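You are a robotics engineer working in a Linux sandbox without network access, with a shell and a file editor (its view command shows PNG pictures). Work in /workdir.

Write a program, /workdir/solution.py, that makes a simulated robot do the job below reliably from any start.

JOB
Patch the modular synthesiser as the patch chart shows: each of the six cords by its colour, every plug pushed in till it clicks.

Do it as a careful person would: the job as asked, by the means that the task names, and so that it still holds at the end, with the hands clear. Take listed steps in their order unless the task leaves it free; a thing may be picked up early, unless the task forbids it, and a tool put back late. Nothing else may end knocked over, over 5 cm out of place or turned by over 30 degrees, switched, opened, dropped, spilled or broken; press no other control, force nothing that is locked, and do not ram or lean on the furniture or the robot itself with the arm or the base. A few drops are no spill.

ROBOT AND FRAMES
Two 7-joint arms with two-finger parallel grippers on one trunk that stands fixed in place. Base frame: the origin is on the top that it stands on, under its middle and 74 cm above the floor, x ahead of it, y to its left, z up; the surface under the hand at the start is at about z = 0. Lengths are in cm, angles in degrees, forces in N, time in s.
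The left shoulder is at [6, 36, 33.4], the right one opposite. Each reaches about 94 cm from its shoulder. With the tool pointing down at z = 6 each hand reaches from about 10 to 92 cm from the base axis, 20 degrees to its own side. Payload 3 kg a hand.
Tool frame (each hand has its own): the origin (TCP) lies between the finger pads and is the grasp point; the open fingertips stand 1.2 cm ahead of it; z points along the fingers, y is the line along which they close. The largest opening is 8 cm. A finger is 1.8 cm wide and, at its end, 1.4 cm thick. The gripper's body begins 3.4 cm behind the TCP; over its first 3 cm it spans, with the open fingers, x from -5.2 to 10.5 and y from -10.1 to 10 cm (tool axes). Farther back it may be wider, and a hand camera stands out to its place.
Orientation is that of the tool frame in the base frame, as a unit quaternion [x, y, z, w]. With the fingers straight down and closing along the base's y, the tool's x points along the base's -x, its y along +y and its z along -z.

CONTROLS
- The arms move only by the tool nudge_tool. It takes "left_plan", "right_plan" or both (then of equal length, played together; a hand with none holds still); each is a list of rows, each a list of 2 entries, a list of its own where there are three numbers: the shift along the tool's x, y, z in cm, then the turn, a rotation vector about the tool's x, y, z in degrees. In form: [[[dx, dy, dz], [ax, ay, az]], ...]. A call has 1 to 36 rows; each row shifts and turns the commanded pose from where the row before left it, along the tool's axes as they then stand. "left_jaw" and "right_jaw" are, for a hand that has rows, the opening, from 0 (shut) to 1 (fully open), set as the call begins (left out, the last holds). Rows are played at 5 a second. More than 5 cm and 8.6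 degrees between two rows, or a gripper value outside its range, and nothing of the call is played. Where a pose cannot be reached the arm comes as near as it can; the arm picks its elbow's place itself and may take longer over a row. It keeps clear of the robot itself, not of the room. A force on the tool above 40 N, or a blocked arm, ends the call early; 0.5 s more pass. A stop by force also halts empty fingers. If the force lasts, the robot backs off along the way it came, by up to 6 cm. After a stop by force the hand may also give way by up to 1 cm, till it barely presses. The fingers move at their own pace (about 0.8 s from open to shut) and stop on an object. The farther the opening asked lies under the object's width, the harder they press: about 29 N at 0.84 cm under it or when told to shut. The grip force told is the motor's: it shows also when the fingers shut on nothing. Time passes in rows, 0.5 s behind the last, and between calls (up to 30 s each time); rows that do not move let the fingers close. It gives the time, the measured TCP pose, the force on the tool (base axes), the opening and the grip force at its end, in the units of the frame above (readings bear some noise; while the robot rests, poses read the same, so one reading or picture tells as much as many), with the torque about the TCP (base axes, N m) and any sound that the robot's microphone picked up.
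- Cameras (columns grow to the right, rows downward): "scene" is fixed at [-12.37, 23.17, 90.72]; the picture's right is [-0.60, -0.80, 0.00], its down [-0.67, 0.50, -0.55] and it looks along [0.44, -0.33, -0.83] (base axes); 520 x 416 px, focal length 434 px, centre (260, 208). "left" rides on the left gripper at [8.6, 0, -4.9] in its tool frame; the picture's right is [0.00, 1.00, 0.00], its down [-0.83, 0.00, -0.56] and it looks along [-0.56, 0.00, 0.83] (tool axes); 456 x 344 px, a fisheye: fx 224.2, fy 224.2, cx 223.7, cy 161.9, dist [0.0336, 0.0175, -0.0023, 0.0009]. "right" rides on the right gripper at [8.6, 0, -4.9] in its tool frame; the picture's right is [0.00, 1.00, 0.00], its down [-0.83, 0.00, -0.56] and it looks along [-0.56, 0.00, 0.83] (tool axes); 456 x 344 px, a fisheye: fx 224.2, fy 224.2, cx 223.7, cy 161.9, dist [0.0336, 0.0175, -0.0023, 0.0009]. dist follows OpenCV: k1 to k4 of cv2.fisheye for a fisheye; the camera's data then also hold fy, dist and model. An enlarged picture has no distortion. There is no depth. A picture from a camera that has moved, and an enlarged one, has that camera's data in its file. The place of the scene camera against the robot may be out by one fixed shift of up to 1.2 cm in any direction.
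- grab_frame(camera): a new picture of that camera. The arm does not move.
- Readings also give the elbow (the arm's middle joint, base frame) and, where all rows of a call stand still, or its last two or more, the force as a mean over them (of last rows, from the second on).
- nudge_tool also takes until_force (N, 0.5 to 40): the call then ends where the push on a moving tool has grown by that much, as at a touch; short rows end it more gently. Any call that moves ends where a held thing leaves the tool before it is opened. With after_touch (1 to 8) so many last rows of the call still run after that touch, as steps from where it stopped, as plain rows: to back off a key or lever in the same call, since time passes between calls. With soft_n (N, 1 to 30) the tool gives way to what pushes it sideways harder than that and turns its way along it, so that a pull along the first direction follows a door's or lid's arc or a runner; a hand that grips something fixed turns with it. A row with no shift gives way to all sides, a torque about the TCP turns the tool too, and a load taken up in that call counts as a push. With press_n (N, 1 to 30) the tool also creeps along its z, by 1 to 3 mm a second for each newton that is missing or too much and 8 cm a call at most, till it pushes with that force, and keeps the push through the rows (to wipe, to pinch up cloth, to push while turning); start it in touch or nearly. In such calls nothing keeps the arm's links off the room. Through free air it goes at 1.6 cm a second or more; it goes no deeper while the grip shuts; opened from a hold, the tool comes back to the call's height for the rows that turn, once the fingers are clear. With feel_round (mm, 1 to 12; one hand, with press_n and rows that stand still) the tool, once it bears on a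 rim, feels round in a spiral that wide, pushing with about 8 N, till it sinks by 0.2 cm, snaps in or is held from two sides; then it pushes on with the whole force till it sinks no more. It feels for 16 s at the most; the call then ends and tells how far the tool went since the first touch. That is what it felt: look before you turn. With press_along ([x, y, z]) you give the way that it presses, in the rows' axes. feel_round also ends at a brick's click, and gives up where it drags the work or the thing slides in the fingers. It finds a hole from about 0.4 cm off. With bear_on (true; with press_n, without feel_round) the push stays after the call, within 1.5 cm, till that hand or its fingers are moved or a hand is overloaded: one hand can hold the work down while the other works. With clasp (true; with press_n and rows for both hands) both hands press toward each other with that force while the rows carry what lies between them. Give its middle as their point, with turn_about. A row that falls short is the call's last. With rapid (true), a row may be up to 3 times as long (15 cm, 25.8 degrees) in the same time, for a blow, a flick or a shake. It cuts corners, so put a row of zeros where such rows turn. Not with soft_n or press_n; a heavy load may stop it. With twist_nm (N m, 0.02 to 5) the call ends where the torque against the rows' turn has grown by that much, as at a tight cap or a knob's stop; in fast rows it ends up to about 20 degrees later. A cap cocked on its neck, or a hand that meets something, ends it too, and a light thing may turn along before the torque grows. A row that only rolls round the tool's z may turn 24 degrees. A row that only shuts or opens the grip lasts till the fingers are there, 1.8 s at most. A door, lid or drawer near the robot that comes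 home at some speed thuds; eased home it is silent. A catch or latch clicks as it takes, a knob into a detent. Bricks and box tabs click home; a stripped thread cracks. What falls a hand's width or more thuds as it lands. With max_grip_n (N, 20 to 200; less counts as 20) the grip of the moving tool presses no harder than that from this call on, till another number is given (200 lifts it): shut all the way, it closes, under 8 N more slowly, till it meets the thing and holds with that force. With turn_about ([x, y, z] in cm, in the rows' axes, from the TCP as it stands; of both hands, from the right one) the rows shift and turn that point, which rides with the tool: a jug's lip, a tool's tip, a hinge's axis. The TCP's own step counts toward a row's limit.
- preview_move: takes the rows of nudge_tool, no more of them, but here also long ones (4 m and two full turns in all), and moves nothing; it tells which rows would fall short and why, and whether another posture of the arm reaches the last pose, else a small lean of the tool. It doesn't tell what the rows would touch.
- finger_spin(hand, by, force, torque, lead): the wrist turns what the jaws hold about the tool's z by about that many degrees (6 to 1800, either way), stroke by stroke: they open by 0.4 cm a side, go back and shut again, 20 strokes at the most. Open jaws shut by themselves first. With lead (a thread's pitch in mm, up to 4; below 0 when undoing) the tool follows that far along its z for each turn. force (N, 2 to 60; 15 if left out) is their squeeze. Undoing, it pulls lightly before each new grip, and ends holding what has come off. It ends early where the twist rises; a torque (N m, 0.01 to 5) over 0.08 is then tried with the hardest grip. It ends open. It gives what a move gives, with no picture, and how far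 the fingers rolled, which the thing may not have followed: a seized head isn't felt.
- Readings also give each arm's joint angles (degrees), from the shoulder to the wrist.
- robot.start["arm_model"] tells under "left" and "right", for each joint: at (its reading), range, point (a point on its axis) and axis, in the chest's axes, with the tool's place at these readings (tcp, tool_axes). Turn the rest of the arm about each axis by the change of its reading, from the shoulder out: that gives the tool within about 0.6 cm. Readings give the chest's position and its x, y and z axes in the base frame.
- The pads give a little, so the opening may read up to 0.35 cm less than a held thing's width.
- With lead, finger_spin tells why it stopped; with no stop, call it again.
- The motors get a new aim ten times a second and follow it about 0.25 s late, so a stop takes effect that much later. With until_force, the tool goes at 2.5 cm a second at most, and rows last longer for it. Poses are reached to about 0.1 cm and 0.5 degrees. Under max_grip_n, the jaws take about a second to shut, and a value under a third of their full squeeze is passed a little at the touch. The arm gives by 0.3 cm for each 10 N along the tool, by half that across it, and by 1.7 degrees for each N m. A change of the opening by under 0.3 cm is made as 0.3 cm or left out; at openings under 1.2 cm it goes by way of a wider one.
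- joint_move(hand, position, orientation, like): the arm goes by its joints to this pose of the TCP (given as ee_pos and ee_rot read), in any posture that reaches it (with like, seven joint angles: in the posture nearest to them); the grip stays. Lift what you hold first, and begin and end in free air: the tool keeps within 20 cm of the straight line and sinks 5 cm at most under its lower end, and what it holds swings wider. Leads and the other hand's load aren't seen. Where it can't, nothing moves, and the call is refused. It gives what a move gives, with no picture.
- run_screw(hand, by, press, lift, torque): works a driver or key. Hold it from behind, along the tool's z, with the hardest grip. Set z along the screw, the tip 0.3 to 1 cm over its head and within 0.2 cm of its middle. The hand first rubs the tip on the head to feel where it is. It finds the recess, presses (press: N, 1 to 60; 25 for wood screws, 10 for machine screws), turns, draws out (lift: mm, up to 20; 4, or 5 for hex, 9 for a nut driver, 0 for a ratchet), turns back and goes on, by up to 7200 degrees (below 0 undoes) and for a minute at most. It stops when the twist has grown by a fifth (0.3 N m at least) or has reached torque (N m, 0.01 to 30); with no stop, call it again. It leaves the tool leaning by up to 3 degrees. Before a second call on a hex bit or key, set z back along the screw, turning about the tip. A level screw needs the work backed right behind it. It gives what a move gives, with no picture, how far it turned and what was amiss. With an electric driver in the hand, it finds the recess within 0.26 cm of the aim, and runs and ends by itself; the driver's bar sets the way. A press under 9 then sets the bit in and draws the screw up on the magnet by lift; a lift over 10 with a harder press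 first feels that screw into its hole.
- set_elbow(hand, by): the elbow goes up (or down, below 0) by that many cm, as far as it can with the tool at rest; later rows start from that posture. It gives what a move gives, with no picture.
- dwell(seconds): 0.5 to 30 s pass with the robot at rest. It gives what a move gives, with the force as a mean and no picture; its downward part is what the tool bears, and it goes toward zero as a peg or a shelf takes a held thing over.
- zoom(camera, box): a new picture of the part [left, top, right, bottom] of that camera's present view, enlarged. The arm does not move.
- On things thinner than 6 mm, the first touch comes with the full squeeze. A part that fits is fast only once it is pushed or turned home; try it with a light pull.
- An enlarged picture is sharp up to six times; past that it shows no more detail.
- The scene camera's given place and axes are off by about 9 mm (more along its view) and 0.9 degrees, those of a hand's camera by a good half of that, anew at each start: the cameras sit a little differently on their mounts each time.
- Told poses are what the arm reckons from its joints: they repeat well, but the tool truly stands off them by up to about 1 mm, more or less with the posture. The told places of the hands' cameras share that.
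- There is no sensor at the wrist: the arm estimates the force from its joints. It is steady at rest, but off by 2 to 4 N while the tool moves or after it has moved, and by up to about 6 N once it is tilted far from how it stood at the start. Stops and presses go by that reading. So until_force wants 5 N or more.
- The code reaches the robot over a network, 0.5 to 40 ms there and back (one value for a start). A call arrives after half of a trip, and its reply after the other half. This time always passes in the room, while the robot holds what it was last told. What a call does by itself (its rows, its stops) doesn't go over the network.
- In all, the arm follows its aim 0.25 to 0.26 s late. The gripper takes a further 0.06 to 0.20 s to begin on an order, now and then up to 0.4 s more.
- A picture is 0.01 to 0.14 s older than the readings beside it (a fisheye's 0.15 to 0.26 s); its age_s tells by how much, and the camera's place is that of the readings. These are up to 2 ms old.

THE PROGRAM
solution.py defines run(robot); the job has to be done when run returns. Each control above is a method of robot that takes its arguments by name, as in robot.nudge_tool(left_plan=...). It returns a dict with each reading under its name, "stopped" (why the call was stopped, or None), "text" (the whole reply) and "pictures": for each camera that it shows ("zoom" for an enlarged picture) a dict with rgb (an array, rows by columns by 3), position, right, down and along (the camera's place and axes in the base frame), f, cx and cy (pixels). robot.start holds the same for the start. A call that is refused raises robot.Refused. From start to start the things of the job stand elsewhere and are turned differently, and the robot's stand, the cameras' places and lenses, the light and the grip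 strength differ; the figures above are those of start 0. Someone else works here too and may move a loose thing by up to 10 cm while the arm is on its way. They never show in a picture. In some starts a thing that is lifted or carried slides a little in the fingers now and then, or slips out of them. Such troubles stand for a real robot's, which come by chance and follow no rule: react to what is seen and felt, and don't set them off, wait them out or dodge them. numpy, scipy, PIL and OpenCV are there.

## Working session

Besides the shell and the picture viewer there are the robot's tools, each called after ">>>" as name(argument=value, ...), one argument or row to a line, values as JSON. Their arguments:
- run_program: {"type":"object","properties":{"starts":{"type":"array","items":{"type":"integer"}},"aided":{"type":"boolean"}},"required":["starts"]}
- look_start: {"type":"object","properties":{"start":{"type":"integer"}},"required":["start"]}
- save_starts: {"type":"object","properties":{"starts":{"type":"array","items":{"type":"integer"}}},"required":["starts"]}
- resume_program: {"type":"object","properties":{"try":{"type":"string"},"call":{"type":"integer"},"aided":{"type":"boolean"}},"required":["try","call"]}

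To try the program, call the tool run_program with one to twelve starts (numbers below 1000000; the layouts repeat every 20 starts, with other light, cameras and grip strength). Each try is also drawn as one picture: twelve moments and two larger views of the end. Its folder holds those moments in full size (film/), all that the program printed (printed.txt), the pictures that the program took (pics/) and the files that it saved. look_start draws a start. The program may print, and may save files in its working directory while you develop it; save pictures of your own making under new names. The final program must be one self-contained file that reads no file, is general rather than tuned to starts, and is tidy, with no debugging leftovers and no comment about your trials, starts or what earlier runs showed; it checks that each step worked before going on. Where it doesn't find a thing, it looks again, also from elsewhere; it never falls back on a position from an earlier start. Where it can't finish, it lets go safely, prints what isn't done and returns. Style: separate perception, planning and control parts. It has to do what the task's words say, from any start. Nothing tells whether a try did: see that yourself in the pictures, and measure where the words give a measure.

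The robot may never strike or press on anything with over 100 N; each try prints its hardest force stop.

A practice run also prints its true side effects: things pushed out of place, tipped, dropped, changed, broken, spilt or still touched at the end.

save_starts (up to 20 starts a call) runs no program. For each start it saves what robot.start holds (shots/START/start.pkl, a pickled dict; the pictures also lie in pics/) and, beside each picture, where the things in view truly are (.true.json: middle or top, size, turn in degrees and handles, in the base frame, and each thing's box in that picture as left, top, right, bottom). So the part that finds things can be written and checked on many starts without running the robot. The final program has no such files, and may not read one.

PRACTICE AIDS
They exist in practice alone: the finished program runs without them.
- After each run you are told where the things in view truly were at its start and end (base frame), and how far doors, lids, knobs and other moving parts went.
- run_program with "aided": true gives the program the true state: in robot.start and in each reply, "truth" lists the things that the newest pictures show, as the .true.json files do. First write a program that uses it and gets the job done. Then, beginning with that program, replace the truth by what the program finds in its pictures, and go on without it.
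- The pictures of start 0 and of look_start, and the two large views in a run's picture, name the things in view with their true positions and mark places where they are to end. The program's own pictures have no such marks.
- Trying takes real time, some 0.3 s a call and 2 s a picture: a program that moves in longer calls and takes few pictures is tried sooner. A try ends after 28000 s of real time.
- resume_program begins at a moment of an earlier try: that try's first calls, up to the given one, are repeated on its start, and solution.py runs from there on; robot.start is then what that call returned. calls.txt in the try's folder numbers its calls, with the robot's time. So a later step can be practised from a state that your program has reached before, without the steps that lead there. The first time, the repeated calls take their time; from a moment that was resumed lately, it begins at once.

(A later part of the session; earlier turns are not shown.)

>>> run_program(
  starts=[153,170,185,218,226,207,221,188,174,149,217,220],
)

```text
start 153: the program ran to its end; ended at 2354 s after 1157 calls; force stops 0; side effects: none; picture: runs/040_start153/film.png
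truly, at the start (base frame, cm): red patch cord middle [8.9, 17.1, 0.2]; red patch plug middle [9.4, 6.2, 0.6], turned -167.0 degrees; red patch plug middle [13.3, 7.0, 0.6], turned -167.0 degrees; yellow patch cord middle [35.0, 17.9, 0.2]; yellow patch plug middle [29.0, 7.9, 0.6], turned -21.0 degrees; yellow patch plug middle [33.3, 7.8, 0.6], turned -25.0 degrees; blue patch cord middle [37.4, 21.8, 0.4]; blue patch plug middle [38.6, 10.5, 0.6], turned 2.0 degrees; blue patch plug middle [42.8, 12.5, 0.6], turned 14.0 degrees; green patch cord middle [18.5, -52.5, 0.2]; green patch plug middle [18.3, -41.5, 0.6], turned -10.0 degrees; green patch plug middle [22.3, -42.1, 0.6], turned 171.0 degrees; orange patch cord middle [27.8, -53.6, 0.2]; orange patch plug middle [27.0, -42.6, 0.6], turned -7.0 degrees; orange patch plug middle [31.0, -43.0, 0.6], turned -7.0 degrees; purple patch cord middle [39.8, -52.1, 0.2]
truly, at the end (base frame, cm): red patch cord middle [38.7, 0.3, 9.1]; red patch plug middle [32.3, 1.7, 6.2], turned 151.0 degrees; red patch plug middle [32.3, -5.1, 6.2], turned -128.0 degrees; yellow patch cord middle [29.7, -8.0, 8.1]; yellow patch plug middle [28.5, -1.7, 6.2], turned -110.0 degrees; yellow patch plug middle [32.3, -11.9, 6.2], turned -38.0 degrees; blue patch cord middle [33.6, -15.6, 8.8]; blue patch plug middle [28.5, -6.8, 6.2], turned -126.0 degrees; blue patch plug middle [28.5, -27.2, 6.2], turned -111.0 degrees; green patch cord middle [33.8, -22.0, 8.4]; green patch plug middle [32.3, -22.1, 6.2], turned -118.0 degrees; green patch plug middle [32.3, -25.5, 6.2], turned -32.0 degrees; orange patch cord middle [38.3, -32.6, 9.5]; orange patch plug middle [32.3, -28.9, 6.2], turned 10.0 degrees; orange patch plug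 middle [32.3, -32.3, 6.2], turned 44.0 degrees; purple patch cord middle [32.6, -23.8, 10.9]
All six cords are patched.

start 170: the program ran to its end; ended at 1671 s after 918 calls; force stops 0; side effects: none; picture: runs/040_start170/film.png
truly, at the start (base frame, cm): red patch cord middle [5.4, 16.9, 0.2]; red patch plug middle [8.2, 6.3, 0.6], turned -154.0 degrees; red patch plug middle [11.8, 8.0, 0.6], turned -155.0 degrees; yellow patch cord middle [33.4, 21.9, 0.2]; yellow patch plug middle [30.8, 11.3, 0.6], turned -4.0 degrees; yellow patch plug middle [34.8, 11.0, 0.6], turned -4.0 degrees; blue patch cord middle [47.1, 17.1, 0.2]; blue patch plug middle [46.4, 6.1, 0.6], turned -173.0 degrees; blue patch plug middle [50.4, 6.6, 0.6], turned 7.0 degrees; green patch cord middle [20.0, -51.8, 0.2]; green patch plug middle [22.0, -41.0, 0.6], turned -21.0 degrees; green patch plug middle [25.8, -42.4, 0.6], turned 159.0 degrees; orange patch cord middle [32.1, -55.4, 0.2]; orange patch plug middle [30.0, -44.6, 0.6], turned 0.0 degrees; orange patch plug middle [34.0, -44.5, 0.6], turned 1.0 degrees; purple patch cord middle [41.5, -52.9, 0.2]
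truly, at the end (base frame, cm): red patch cord middle [39.1, -0.6, 9.3]; red patch plug middle [32.3, 1.7, 6.2], turned 163.0 degrees; red patch plug middle [32.3, -5.1, 6.2], turned -172.0 degrees; yellow patch cord middle [35.5, -7.4, 8.7]; yellow patch plug middle [32.3, -11.9, 6.2], turned -172.0 degrees; yellow patch plug middle [28.5, -1.7, 6.2], turned 155.0 degrees; blue patch cord middle [30.8, -16.1, 9.1]; blue patch plug middle [28.5, -27.2, 6.2], turned 168.0 degrees; blue patch plug middle [28.5, -6.8, 6.2], turned -149.0 degrees; green patch cord middle [36.5, -27.9, 8.2]; green patch plug middle [32.3, -22.1, 6.2], turned 18.0 degrees; green patch plug middle [32.3, -25.5, 6.2], turned -54.0 degrees; orange patch cord middle [33.4, -28.0, 9.5]; orange patch plug middle [32.3, -28.9, 6.2], turned -13.0 degrees; orange patch plug middle [32.3, -32.3, 6.2], turned -59.0 degrees; purple patch cord middle [33.0, -23.7, 11.2]
All six cords are patched.

start 185: the program ran to its end; ended at 1864 s after 997 calls; force stops 0; side effects: none; picture: runs/040_start185/film.png
truly, at the start (base frame, cm): red patch cord middle [19.0, 19.0, 0.2]; red patch plug middle [18.2, 8.0, 0.6], turned -173.0 degrees; red patch plug middle [22.1, 8.5, 0.6], turned -174.0 degrees; yellow patch cord middle [26.5, 20.6, 0.2]; yellow patch plug middle [26.0, 9.6, 0.6], turned 8.0 degrees; yellow patch plug middle [29.9, 10.1, 0.6], turned 7.0 degrees; blue patch cord middle [46.2, 23.8, 0.2]; blue patch plug middle [46.6, 12.8, 0.6], turned -167.0 degrees; blue patch plug middle [50.5, 13.7, 0.6], turned 12.0 degrees; green patch cord middle [21.2, -52.5, 0.2]; green patch plug middle [16.0, -42.8, 0.6], turned -140.0 degrees; orange patch cord middle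 [26.8, -54.9, 0.4]; orange patch plug middle [29.7, -44.3, 0.6], turned 157.0 degrees; orange patch plug middle [33.3, -46.0, 0.6], turned 155.0 degrees; purple patch cord middle [39.9, -59.6, 0.2]; purple patch plug middle [37.5, -48.8, 0.6], turned 2.0 degrees
truly, at the end (base frame, cm): red patch cord middle [38.0, -1.9, 8.5]; red patch plug middle [32.3, 1.7, 6.2], turned -132.0 degrees; red patch plug middle [32.3, -5.1, 6.3], turned -33.0 degrees; yellow patch cord middle [30.9, -8.7, 10.0]; yellow patch plug middle [28.5, -1.7, 6.2], turned -156.0 degrees; yellow patch plug middle [32.3, -11.9, 6.2], turned 6.0 degrees; blue patch cord middle [30.9, -17.4, 8.9]; blue patch plug middle [28.5, -6.8, 6.2], turned -140.0 degrees; blue patch plug middle [28.5, -27.2, 6.2], turned -25.0 degrees; green patch cord middle [33.4, -28.4, 7.9]; green patch plug middle [32.3, -25.5, 6.2], turned 128.0 degrees; green patch plug middle [32.3, -22.1, 6.2], turned 48.0 degrees; orange patch cord middle [35.9, -35.7, 8.9]; orange patch plug middle [32.3, -28.9, 6.2], turned -34.0 degrees; orange patch plug middle [32.3, -32.3, 6.2], turned -15.0 degrees; purple patch cord middle [31.1, -23.7, 10.1]
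All six cords are patched.

start 218: the program ran to its end; ended at 1741 s after 925 calls; force stops 0; side effects: none; picture: runs/040_start218/film.png
truly, at the start (base frame, cm): red patch cord middle [22.7, 19.8, 0.2]; red patch plug middle [15.7, 11.4, 0.6], turned 151.0 degrees; red patch plug middle [19.1, 9.4, 0.6], turned 150.0 degrees; yellow patch cord middle [31.2, 29.1, 0.2]; yellow patch plug middle [28.0, 18.6, 0.6], turned -6.0 degrees; yellow patch plug middle [32.0, 18.1, 0.6], turned -7.0 degrees; blue patch cord middle [47.2, 33.6, 0.2]; blue patch plug middle [41.1, 24.5, 0.6], turned 157.0 degrees; blue patch plug middle [44.7, 22.9, 0.6], turned -24.0 degrees; green patch cord middle [23.6, -47.5, 0.2]; green patch plug middle [17.4, -38.4, 0.6], turned 24.0 degrees; green patch plug middle [21.0, -36.8, 0.6], turned -155.0 degrees; orange patch cord middle [35.4, -42.3, 0.2]; orange patch plug middle [27.9, -34.3, 0.6], turned 33.0 degrees; orange patch plug middle [31.3, -32.1, 0.6], turned 32.0 degrees; purple patch cord middle [40.2, -47.8, 0.4]
truly, at the end (base frame, cm): red patch cord middle [38.0, 6.6, 8.7]; red patch plug middle [32.3, 4.9, 6.2], turned 102.0 degrees; red patch plug middle [32.3, 11.7, 6.2], turned -157.0 degrees; yellow patch cord middle [36.0, 6.7, 9.6]; yellow patch plug middle [28.5, 8.3, 6.2], turned -139.0 degrees; yellow patch plug middle [32.3, -1.9, 6.2], turned -63.0 degrees; blue patch cord middle [34.1, -6.2, 10.3]; blue patch plug middle [28.5, 3.2, 6.2], turned -151.0 degrees; blue patch plug middle [28.5, -17.2, 6.2], turned -122.0 degrees; green patch cord middle [37.5, -16.7, 9.2]; green patch plug middle [32.3, -12.1, 6.2], turned 1.0 degrees; green patch plug middle [32.3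, -15.5, 6.2], turned -55.0 degrees; orange patch cord middle [33.1, -26.9, 7.9]; orange patch plug middle [32.3, -18.9, 6.2], turned -156.0 degrees; orange patch plug middle [32.3, -22.3, 6.2], turned -138.0 degrees; purple patch cord middle [32.6, -13.6, 11.3]
All six cords are patched.

start 226: the program ran to its end; ended at 2406 s after 1172 calls; force stops 0; side effects: none; picture: runs/040_start226/film.png
truly, at the start (base frame, cm): red patch cord middle [23.0, 30.1, 0.2]; red patch plug middle [22.2, 19.2, 0.6], turned -173.0 degrees; red patch plug middle [26.1, 19.6, 0.6], turned -174.0 degrees; yellow patch cord middle [34.2, 30.5, 0.2]; yellow patch plug middle [30.5, 20.4, 0.6], turned -15.0 degrees; yellow patch plug middle [34.2, 19.3, 0.6], turned 172.0 degrees; blue patch cord middle [38.8, 33.1, 0.4]; blue patch plug middle [43.1, 22.9, 0.6], turned 28.0 degrees; blue patch plug middle [46.0, 25.1, 0.6], turned 32.0 degrees; green patch cord middle [22.5, -36.0, 0.2]; green patch plug middle [19.9, -25.3, 0.6], turned 3.0 degrees; green patch plug middle [23.9, -25.1, 0.6], turned -176.0 degrees; orange patch cord middle [31.1, -45.6, 0.2]; orange patch plug middle [28.0, -35.1, 0.6], turned 6.0 degrees; orange patch plug middle [32.0, -34.6, 0.6], turned 6.0 degrees; purple patch cord middle [44.3, -49.2, 0.2]
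truly, at the end (base frame, cm): red patch cord middle [37.9, 9.4, 7.4]; red patch plug middle [32.3, 11.7, 6.2], turned 142.0 degrees; red patch plug middle [32.3, 4.9, 6.2], turned 128.0 degrees; yellow patch cord middle [36.4, 5.9, 8.2]; yellow patch plug middle [28.5, 8.3, 6.2], turned -150.0 degrees; yellow patch plug middle [32.3, -1.9, 6.2], turned -105.0 degrees; blue patch cord middle [32.4, -5.0, 10.1]; blue patch plug middle [28.5, -17.2, 6.2], turned 180.0 degrees; blue patch plug middle [28.5, 3.2, 6.2], turned -134.0 degrees; green patch cord middle [38.1, -14.3, 8.0]; green patch plug middle [32.3, -12.1, 6.2], turned 91.0 degrees; green patch plug middle [32.3, -15.5, 6.2], turned 5.0 degrees; orange patch cord middle [37.7, -24.7, 11.6]; orange patch plug middle [32.3, -18.9, 6.2], turned -31.0 degrees; orange patch plug middle [32.3, -22.3, 6.2], turned -31.0 degrees; purple patch cord middle [33.4, -13.5, 11.1]
All six cords are patched.

start 207: the program ran to its end; ended at 2728 s after 1364 calls; force stops 0; side effects: none; picture: runs/040_start207/film.png
truly, at the start (base frame, cm): red patch cord middle [22.8, 29.8, 0.2]; red patch plug middle [16.7, 20.6, 0.6], turned 157.0 degrees; red patch plug middle [20.3, 19.0, 0.6], turned 157.0 degrees; yellow patch cord middle [37.1, 33.1, 0.2]; yellow patch plug middle [30.3, 24.5, 0.6], turned -28.0 degrees; yellow patch plug middle [33.8, 22.6, 0.6], turned -29.0 degrees; blue patch cord middle [49.4, 26.8, 0.2]; blue patch plug middle [45.0, 16.8, 0.6], turned 167.0 degrees; blue patch plug middle [48.9, 15.8, 0.6], turned -14.0 degrees; green patch cord middle [27.0, -41.0, 0.4]; green patch plug middle [20.0, -32.5, 0.6], turned -151.0 degrees; green patch plug middle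 [23.5, -30.6, 0.6], turned -154.0 degrees; orange patch cord middle [29.5, -45.5, 0.6]; orange patch plug middle [30.1, -34.1, 0.6], turned -19.0 degrees; orange patch plug middle [33.9, -35.9, 0.6], turned -14.0 degrees; purple patch cord middle [35.4, -44.1, 0.2]
truly, at the end (base frame, cm): red patch cord middle [38.2, 7.9, 8.1]; red patch plug middle [32.3, 4.9, 6.2], turned 103.0 degrees; red patch plug middle [32.3, 11.7, 6.2], turned -168.0 degrees; yellow patch cord middle [35.6, 2.3, 8.8]; yellow patch plug middle [32.3, -1.9, 6.2], turned 168.0 degrees; yellow patch plug middle [28.5, 8.3, 6.2], turned -166.0 degrees; blue patch cord middle [33.3, -6.3, 8.3]; blue patch plug middle [28.5, 3.2, 6.2], turned -138.0 degrees; blue patch plug middle [28.5, -17.2, 6.2], turned -144.0 degrees; green patch cord middle [35.7, -16.7, 8.9]; green patch plug middle [32.3, -15.5, 6.2], turned 176.0 degrees; green patch plug middle [32.3, -12.1, 6.2], turned 28.0 degrees; orange patch cord middle [38.9, -22.1, 6.9]; orange patch plug middle [32.3, -18.9, 6.2], turned -156.0 degrees; orange patch plug middle [32.3, -22.3, 6.2], turned 151.0 degrees; purple patch cord middle [29.3, -13.3, 8.0]
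All six cords are patched.

start 221: the program ran to its end; ended at 1874 s after 975 calls; force stops 0; side effects: none; picture: runs/040_start221/film.png
truly, at the start (base frame, cm): red patch cord middle [13.0, 7.8, 0.2]; red patch plug middle [14.6, -3.1, 0.6], turned -161.0 degrees; red patch plug middle [18.4, -1.8, 0.6], turned -161.0 degrees; yellow patch cord middle [30.2, 20.1, 0.2]; yellow patch plug middle [25.4, 10.2, 0.6], turned -16.0 degrees; yellow patch plug middle [29.3, 9.1, 0.6], turned -16.0 degrees; blue patch cord middle [37.8, 16.8, 0.2]; blue patch plug middle [39.1, 5.9, 0.6], turned -162.0 degrees; blue patch plug middle [43.0, 7.1, 0.6], turned 17.0 degrees; green patch plug middle [14.0, -47.6, 0.6], turned 165.0 degrees; orange patch cord middle [28.8, -52.3, 0.2]; orange patch plug middle [22.9, -43.0, 0.6], turned 22.0 degrees; orange patch plug middle [26.6, -41.5, 0.6], turned 22.0 degrees; purple patch cord middle [39.1, -56.3, 0.2]; purple patch plug middle [33.3, -47.0, 0.6], turned 21.0 degrees; purple patch plug middle [37.0, -45.5, 0.6], turned 21.0 degrees
truly, at the end (base frame, cm): red patch cord middle [33.9, -2.1, 9.3]; red patch plug middle [27.3, 1.7, 6.2], turned -162.0 degrees; red patch plug middle [27.3, -5.1, 6.2], turned -149.0 degrees; yellow patch cord middle [31.3, -4.4, 9.0]; yellow patch plug middle [23.5, -1.7, 6.2], turned -146.0 degrees; yellow patch plug middle [27.3, -11.9, 6.2], turned -48.0 degrees; blue patch cord middle [27.6, -16.8, 9.0]; blue patch plug middle [23.5, -27.2, 6.2], turned 170.0 degrees; blue patch plug middle [23.5, -6.8, 6.2], turned -157.0 degrees; green patch cord middle [31.8, -26.7, 8.1]; green patch plug middle [27.3, -22.1, 6.2], turned -35.0 degrees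; green patch plug middle [27.3, -25.5, 6.2], turned -161.0 degrees; orange patch cord middle [30.2, -35.9, 7.6]; orange patch plug middle [27.3, -28.9, 6.2], turned -10.0 degrees; orange patch plug middle [27.3, -32.3, 6.2], turned -123.0 degrees; purple patch cord middle [27.8, -23.3, 10.2]
All six cords are patched.

start 188: the program ran to its end; ended at 2045 s after 1164 calls; force stops 0; side effects: pc red a on the floor; picture: runs/040_start188/film.png
truly, at the start (base frame, cm): red patch cord middle [10.6, 16.3, 0.2]; red patch plug middle [9.9, 5.3, 0.6], turned -172.0 degrees; red patch plug middle [13.9, 5.8, 0.6], turned -173.0 degrees; yellow patch cord middle [21.7, 14.4, 0.2]; yellow patch plug middle [20.3, 3.5, 0.6], turned 3.0 degrees; yellow patch plug middle [24.3, 3.7, 0.6], turned 2.0 degrees; blue patch cord middle [41.3, 23.5, 0.2]; blue patch plug middle [39.1, 12.7, 0.6], turned 179.0 degrees; blue patch plug middle [43.1, 12.6, 0.6], turned -1.0 degrees; green patch cord middle [21.4, -53.1, 0.4]; green patch plug middle [16.0, -43.4, 0.6], turned 16.0 degrees; green patch plug middle [20.0, -42.4, 0.6], turned 17.0 degrees; orange patch cord middle [24.9, -53.5, 0.3]; orange patch plug middle [26.0, -42.4, 0.6], turned 164.0 degrees; orange patch plug middle [29.7, -43.6, 0.6], turned 165.0 degrees; purple patch cord middle [52.5, -46.3, 0.2]
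truly, at the end (base frame, cm): yellow patch cord middle [34.0, -10.6, 9.6]; yellow patch plug middle [32.3, -11.9, 6.2], turned 93.0 degrees; yellow patch plug middle [28.5, -1.7, 6.2], turned -129.0 degrees; blue patch cord middle [33.8, -17.1, 11.3]; blue patch plug middle [28.5, -6.8, 6.2], turned -142.0 degrees; blue patch plug middle [28.5, -27.2, 6.2], turned -3.0 degrees; green patch cord middle [34.9, -27.4, 7.3]; green patch plug middle [32.3, -25.5, 6.2], turned 146.0 degrees; green patch plug middle [32.3, -22.1, 6.2], turned -178.0 degrees; orange patch cord middle [37.8, -33.4, 8.4]; orange patch plug middle [32.3, -28.9, 6.2], turned 43.0 degrees; orange patch plug middle [32.3, -32.3, 6.2], turned 138.0 degrees; purple patch cord middle [32.0, -24.0, 10.6]; purple patch plug middle [28.5, -13.6, 6.2], turned 84.0 degrees; purple patch plug middle [28.5, -34.0, 6.2], turned -5.0 degrees
Not patched: red

start 174: the program ran to its end; ended at 1778 s after 967 calls; force stops 1, the hardest at 43 N; side effects: none; picture: runs/040_start174/film.png
truly, at the start (base frame, cm): red patch cord middle [20.7, 52.2, 0.2]; red patch plug middle [19.5, 41.3, 0.6], turned -176.0 degrees; red patch plug middle [23.4, 41.6, 0.6], turned -176.0 degrees; yellow patch cord middle [28.6, 51.7, 0.2]; yellow patch plug middle [27.4, 40.7, 0.6], turned 4.0 degrees; yellow patch plug middle [31.4, 41.0, 0.6], turned 4.0 degrees; blue patch cord middle [39.2, 54.0, 0.2]; blue patch plug middle [37.5, 43.2, 0.6], turned -178.0 degrees; blue patch plug middle [41.5, 43.3, 0.6], turned 1.0 degrees; green patch cord middle [6.2, -17.0, 0.2]; green patch plug middle [9.7, -6.4, 0.6], turned -29.0 degrees; green patch plug middle [13.1, -8.6, 0.6], turned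 161.0 degrees; orange patch cord middle [25.2, -13.0, 0.5]; orange patch plug middle [19.9, -7.4, 0.6], turned -165.0 degrees; orange patch plug middle [15.4, -5.5, 0.8], turned -78.0 degrees; purple patch cord middle [57.4, -23.7, 0.2]
truly, at the end (base frame, cm): red patch cord middle [36.8, 25.3, 8.7]; red patch plug middle [32.3, 24.9, 6.2], turned 82.0 degrees; red patch plug middle [32.3, 31.7, 6.2], turned 50.0 degrees; yellow patch cord middle [34.5, 26.4, 9.7]; yellow patch plug middle [28.5, 28.3, 6.2], turned -70.0 degrees; yellow patch plug middle [32.3, 18.1, 6.2], turned -133.0 degrees; blue patch cord middle [33.9, 13.1, 10.6]; blue patch plug middle [28.5, 23.2, 6.2], turned -4.0 degrees; blue patch plug middle [28.5, 2.8, 6.2], turned 154.0 degrees; green patch cord middle [35.4, 0.8, 8.4]; green patch plug middle [32.3, 7.9, 6.2], turned 80.0 degrees; green patch plug middle [32.3, 4.5, 6.2], turned -70.0 degrees; orange patch cord middle [38.3, -2.8, 8.9]; orange patch plug middle [32.3, -2.3, 6.2], turned -5.0 degrees; orange patch plug middle [32.3, 1.1, 6.2], turned -29.0 degrees; purple patch cord middle [33.5, 5.8, 11.9]
All six cords are patched.

start 149: the program ran to its end; ended at 1620 s after 891 calls; force stops 0; side effects: none; picture: runs/040_start149/film.png
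truly, at the start (base frame, cm): red patch cord middle [23.0, 19.9, 0.2]; red patch plug middle [17.7, 10.2, 0.6], turned 162.0 degrees; red patch plug middle [21.5, 9.0, 0.6], turned 162.0 degrees; yellow patch cord middle [30.7, 20.1, 0.2]; yellow patch plug middle [28.0, 9.4, 0.6], turned -4.0 degrees; yellow patch plug middle [32.0, 9.1, 0.6], turned -5.0 degrees; blue patch cord middle [49.5, 16.2, 0.2]; blue patch plug middle [42.6, 7.6, 0.6], turned 152.0 degrees; blue patch plug middle [46.1, 5.7, 0.6], turned -29.0 degrees; green patch cord middle [20.0, -54.4, 0.2]; green patch plug middle [12.3, -46.5, 0.6], turned 34.0 degrees; green patch plug middle [15.6, -44.3, 0.6], turned -146.0 degrees; orange patch cord middle [23.4, -46.2, 0.2]; orange patch plug middle [17.8, -36.7, 0.6], turned 20.0 degrees; orange patch plug middle [21.5, -35.3, 0.6], turned 20.0 degrees; purple patch cord middle [51.3, -52.1, 0.2]
truly, at the end (base frame, cm): red patch cord middle [38.2, 0.2, 8.1]; red patch plug middle [32.3, 1.7, 6.2], turned 160.0 degrees; red patch plug middle [32.3, -5.1, 6.2], turned -143.0 degrees; yellow patch cord middle [36.3, -4.5, 8.2]; yellow patch plug middle [28.5, -1.7, 6.2], turned -163.0 degrees; yellow patch plug middle [32.3, -11.9, 6.2], turned -118.0 degrees; blue patch cord middle [31.5, -16.3, 9.2]; blue patch plug middle [28.5, -27.2, 6.2], turned -178.0 degrees; blue patch plug middle [28.5, -6.8, 6.2], turned -147.0 degrees; green patch cord middle [33.6, -29.0, 8.5]; green patch plug middle [32.3, -25.5, 6.2], turned 133.0 degrees; green patch plug middle [32.3, -22.1, 6.3], turned 132.0 degrees; orange patch cord middle [38.2, -32.3, 8.8]; orange patch plug middle [32.3, -32.3, 6.2], turned -42.0 degrees; orange patch plug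 middle [32.3, -28.9, 6.2], turned -139.0 degrees; purple patch cord middle [32.7, -23.7, 10.9]
All six cords are patched.

start 217: the program ran to its end; ended at 1795 s after 966 calls; force stops 0; side effects: none; picture: runs/040_start217/film.png
truly, at the start (base frame, cm): red patch cord middle [9.6, 16.7, 0.2]; red patch plug middle [9.6, 5.7, 0.6], turned -169.0 degrees; red patch plug middle [13.5, 6.4, 0.6], turned -170.0 degrees; yellow patch cord middle [24.4, 19.8, 0.2]; yellow patch plug middle [25.7, 8.9, 0.6], turned 17.0 degrees; yellow patch plug middle [29.5, 10.0, 0.6], turned 16.0 degrees; blue patch cord middle [39.0, 24.0, 0.2]; blue patch plug middle [41.8, 13.4, 0.6], turned -154.0 degrees; blue patch plug middle [45.4, 15.1, 0.6], turned 25.0 degrees; green patch cord middle [20.6, -51.5, 0.2]; green patch plug middle [17.2, -41.0, 0.6], turned 7.0 degrees; green patch plug middle [21.2, -40.5, 0.6], turned -172.0 degrees; orange patch cord middle [33.5, -59.2, 0.2]; orange patch plug middle [30.5, -48.6, 0.6], turned 5.0 degrees; orange patch plug middle [34.4, -48.2, 0.6], turned 5.0 degrees; purple patch cord middle [48.9, -49.7, 0.2]
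truly, at the end (base frame, cm): red patch cord middle [37.1, -0.4, 8.4]; red patch plug middle [32.3, -5.1, 6.2], turned 37.0 degrees; red patch plug middle [32.3, 1.7, 6.2], turned 52.0 degrees; yellow patch cord middle [29.4, -6.5, 8.8]; yellow patch plug middle [28.5, -1.7, 6.2], turned -144.0 degrees; yellow patch plug middle [32.3, -11.9, 6.2], turned -11.0 degrees; blue patch cord middle [34.0, -16.1, 10.2]; blue patch plug middle [28.5, -6.8, 6.2], turned -151.0 degrees; blue patch plug middle [28.5, -27.2, 6.2], turned -109.0 degrees; green patch cord middle [36.5, -28.2, 8.1]; green patch plug middle [32.3, -22.1, 6.2], turned -68.0 degrees; green patch plug middle [32.3, -25.5, 6.2], turned -53.0 degrees; orange patch cord middle [37.8, -31.1, 7.7]; orange patch plug middle [32.3, -28.9, 6.2], turned -172.0 degrees; orange patch plug middle [32.3, -32.3, 6.2], turned 141.0 degrees; purple patch cord middle [29.6, -22.0, 8.6]
All six cords are patched.

start 220: the program ran to its end; ended at 1786 s after 936 calls; force stops 0; side effects: none; picture: runs/040_start220/film.png
truly, at the start (base frame, cm): red patch cord middle [12.3, 18.1, 0.2]; red patch plug middle [13.5, 7.2, 0.6], turned -163.0 degrees; red patch plug middle [17.3, 8.4, 0.6], turned -163.0 degrees; yellow patch cord middle [28.4, 24.0, 0.2]; yellow patch plug middle [26.6, 13.1, 0.6], turned 1.0 degrees; yellow patch plug middle [30.6, 13.2, 0.6], turned 1.0 degrees; blue patch cord middle [42.5, 25.3, 0.2]; blue patch plug middle [42.3, 14.3, 0.6], turned -171.0 degrees; blue patch plug middle [46.2, 14.9, 0.6], turned 9.0 degrees; green patch cord middle [14.6, -54.8, 0.2]; green patch plug middle [18.1, -44.4, 0.6], turned 172.0 degrees; orange patch cord middle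 [26.2, -58.0, 0.2]; orange patch plug middle [23.8, -47.2, 0.6], turned 2.0 degrees; orange patch plug middle [27.8, -47.1, 0.6], turned 2.0 degrees; purple patch cord middle [36.6, -54.1, 0.2]; purple patch plug middle [39.9, -43.6, 0.6], turned -28.0 degrees
truly, at the end (base frame, cm): red patch cord middle [38.0, -2.7, 8.3]; red patch plug middle [32.3, -5.1, 6.2], turned 106.0 degrees; red patch plug middle [32.3, 1.7, 6.2], turned -146.0 degrees; yellow patch cord middle [35.2, -2.7, 9.2]; yellow patch plug middle [28.5, -1.7, 6.2], turned -169.0 degrees; yellow patch plug middle [32.3, -11.9, 6.2], turned -59.0 degrees; blue patch cord middle [30.7, -18.0, 8.4]; blue patch plug middle [28.5, -27.2, 6.3], turned 176.0 degrees; blue patch plug middle [28.5, -6.8, 6.2], turned -146.0 degrees; green patch cord middle [38.3, -25.3, 8.9]; green patch plug middle [32.3, -25.5, 6.2], turned 28.0 degrees; green patch plug middle [32.3, -22.1, 6.2], turned 21.0 degrees; orange patch cord middle [35.9, -26.3, 12.4]; orange patch plug middle [32.3, -28.9, 6.2], turned -9.0 degrees; orange patch plug middle [32.3, -32.3, 6.2], turned -3.0 degrees; purple patch cord middle [32.7, -24.5, 12.3]
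All six cords are patched.
```

```bash
cd /workdir; python3 dev/seq.py 040 188; grep -n thud runs/040_start188/log.txt | head
```

```text
188 (Rc1/1) gR0+ gR1+ (Rb301/1) !siitw (Rc1/1) oR0+ oR1+ (Lb551/2) ~thud !nhcti !nhcti !nhcti (Rc1/1) yR2+ yR1+ (Rs1/1) bR1+ bR3+ (Rb1/2) pR1+ pR1+ CHECK0.8 !nhcti !nhcti !nhcti CHECK0.87 !nhcti !nhcti !nhcti CHECK0.6
520:   t=736.0 nudge_tool left p [35.74 22.08  1.77] F [ 0.3 -1.8 -0.4] w 7.04 q [ 18  21  11 148 -33  42  -6]  ['heard: thud']
```

```bash
cd /workdir; wc -l dev/src/*; ls runs/040_start188 | head -30; ls runs | tail -20
```

```text
   164 dev/src/10_base.py
   508 dev/src/20_see.py
   674 dev/src/30_plan.py
   154 dev/src/40_ctrl.py
   805 dev/src/50_task.py
  2305 total
calls.txt
film
film.png
log.txt
pics
printed.txt
solution.py
v001_survey_left.pkl
v002_survey_right.pkl
v003_spot_left.pkl
v004_spot_left.pkl
v005_spot_right.pkl
v006_spot_right.pkl
v007_cal_left.pkl
v008_cal_left.pkl
v009_cal_left.pkl
v010_cal_left.pkl
v011_cal_right.pkl
v012_cal_right.pkl
v013_cal_right.pkl
v014_cal_right.pkl
v015_chart_right.pkl
v016_spot_right.pkl
v017_pick_right.pkl
v018_pick_right.pkl
v019_left_right.pkl
v020_spot_right.pkl
v021_pick_right.pkl
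v022_pick_right.pkl
v023_tail_left.pkl
032_start139
032_start141
032_start145
032_start146
032_start147
033_start137
034_start137
035_start137
040_start149
040_start153
040_start170
040_start174
040_start185
040_start188
040_start207
040_start217
040_start218
040_start220
040_start221
040_start226
```

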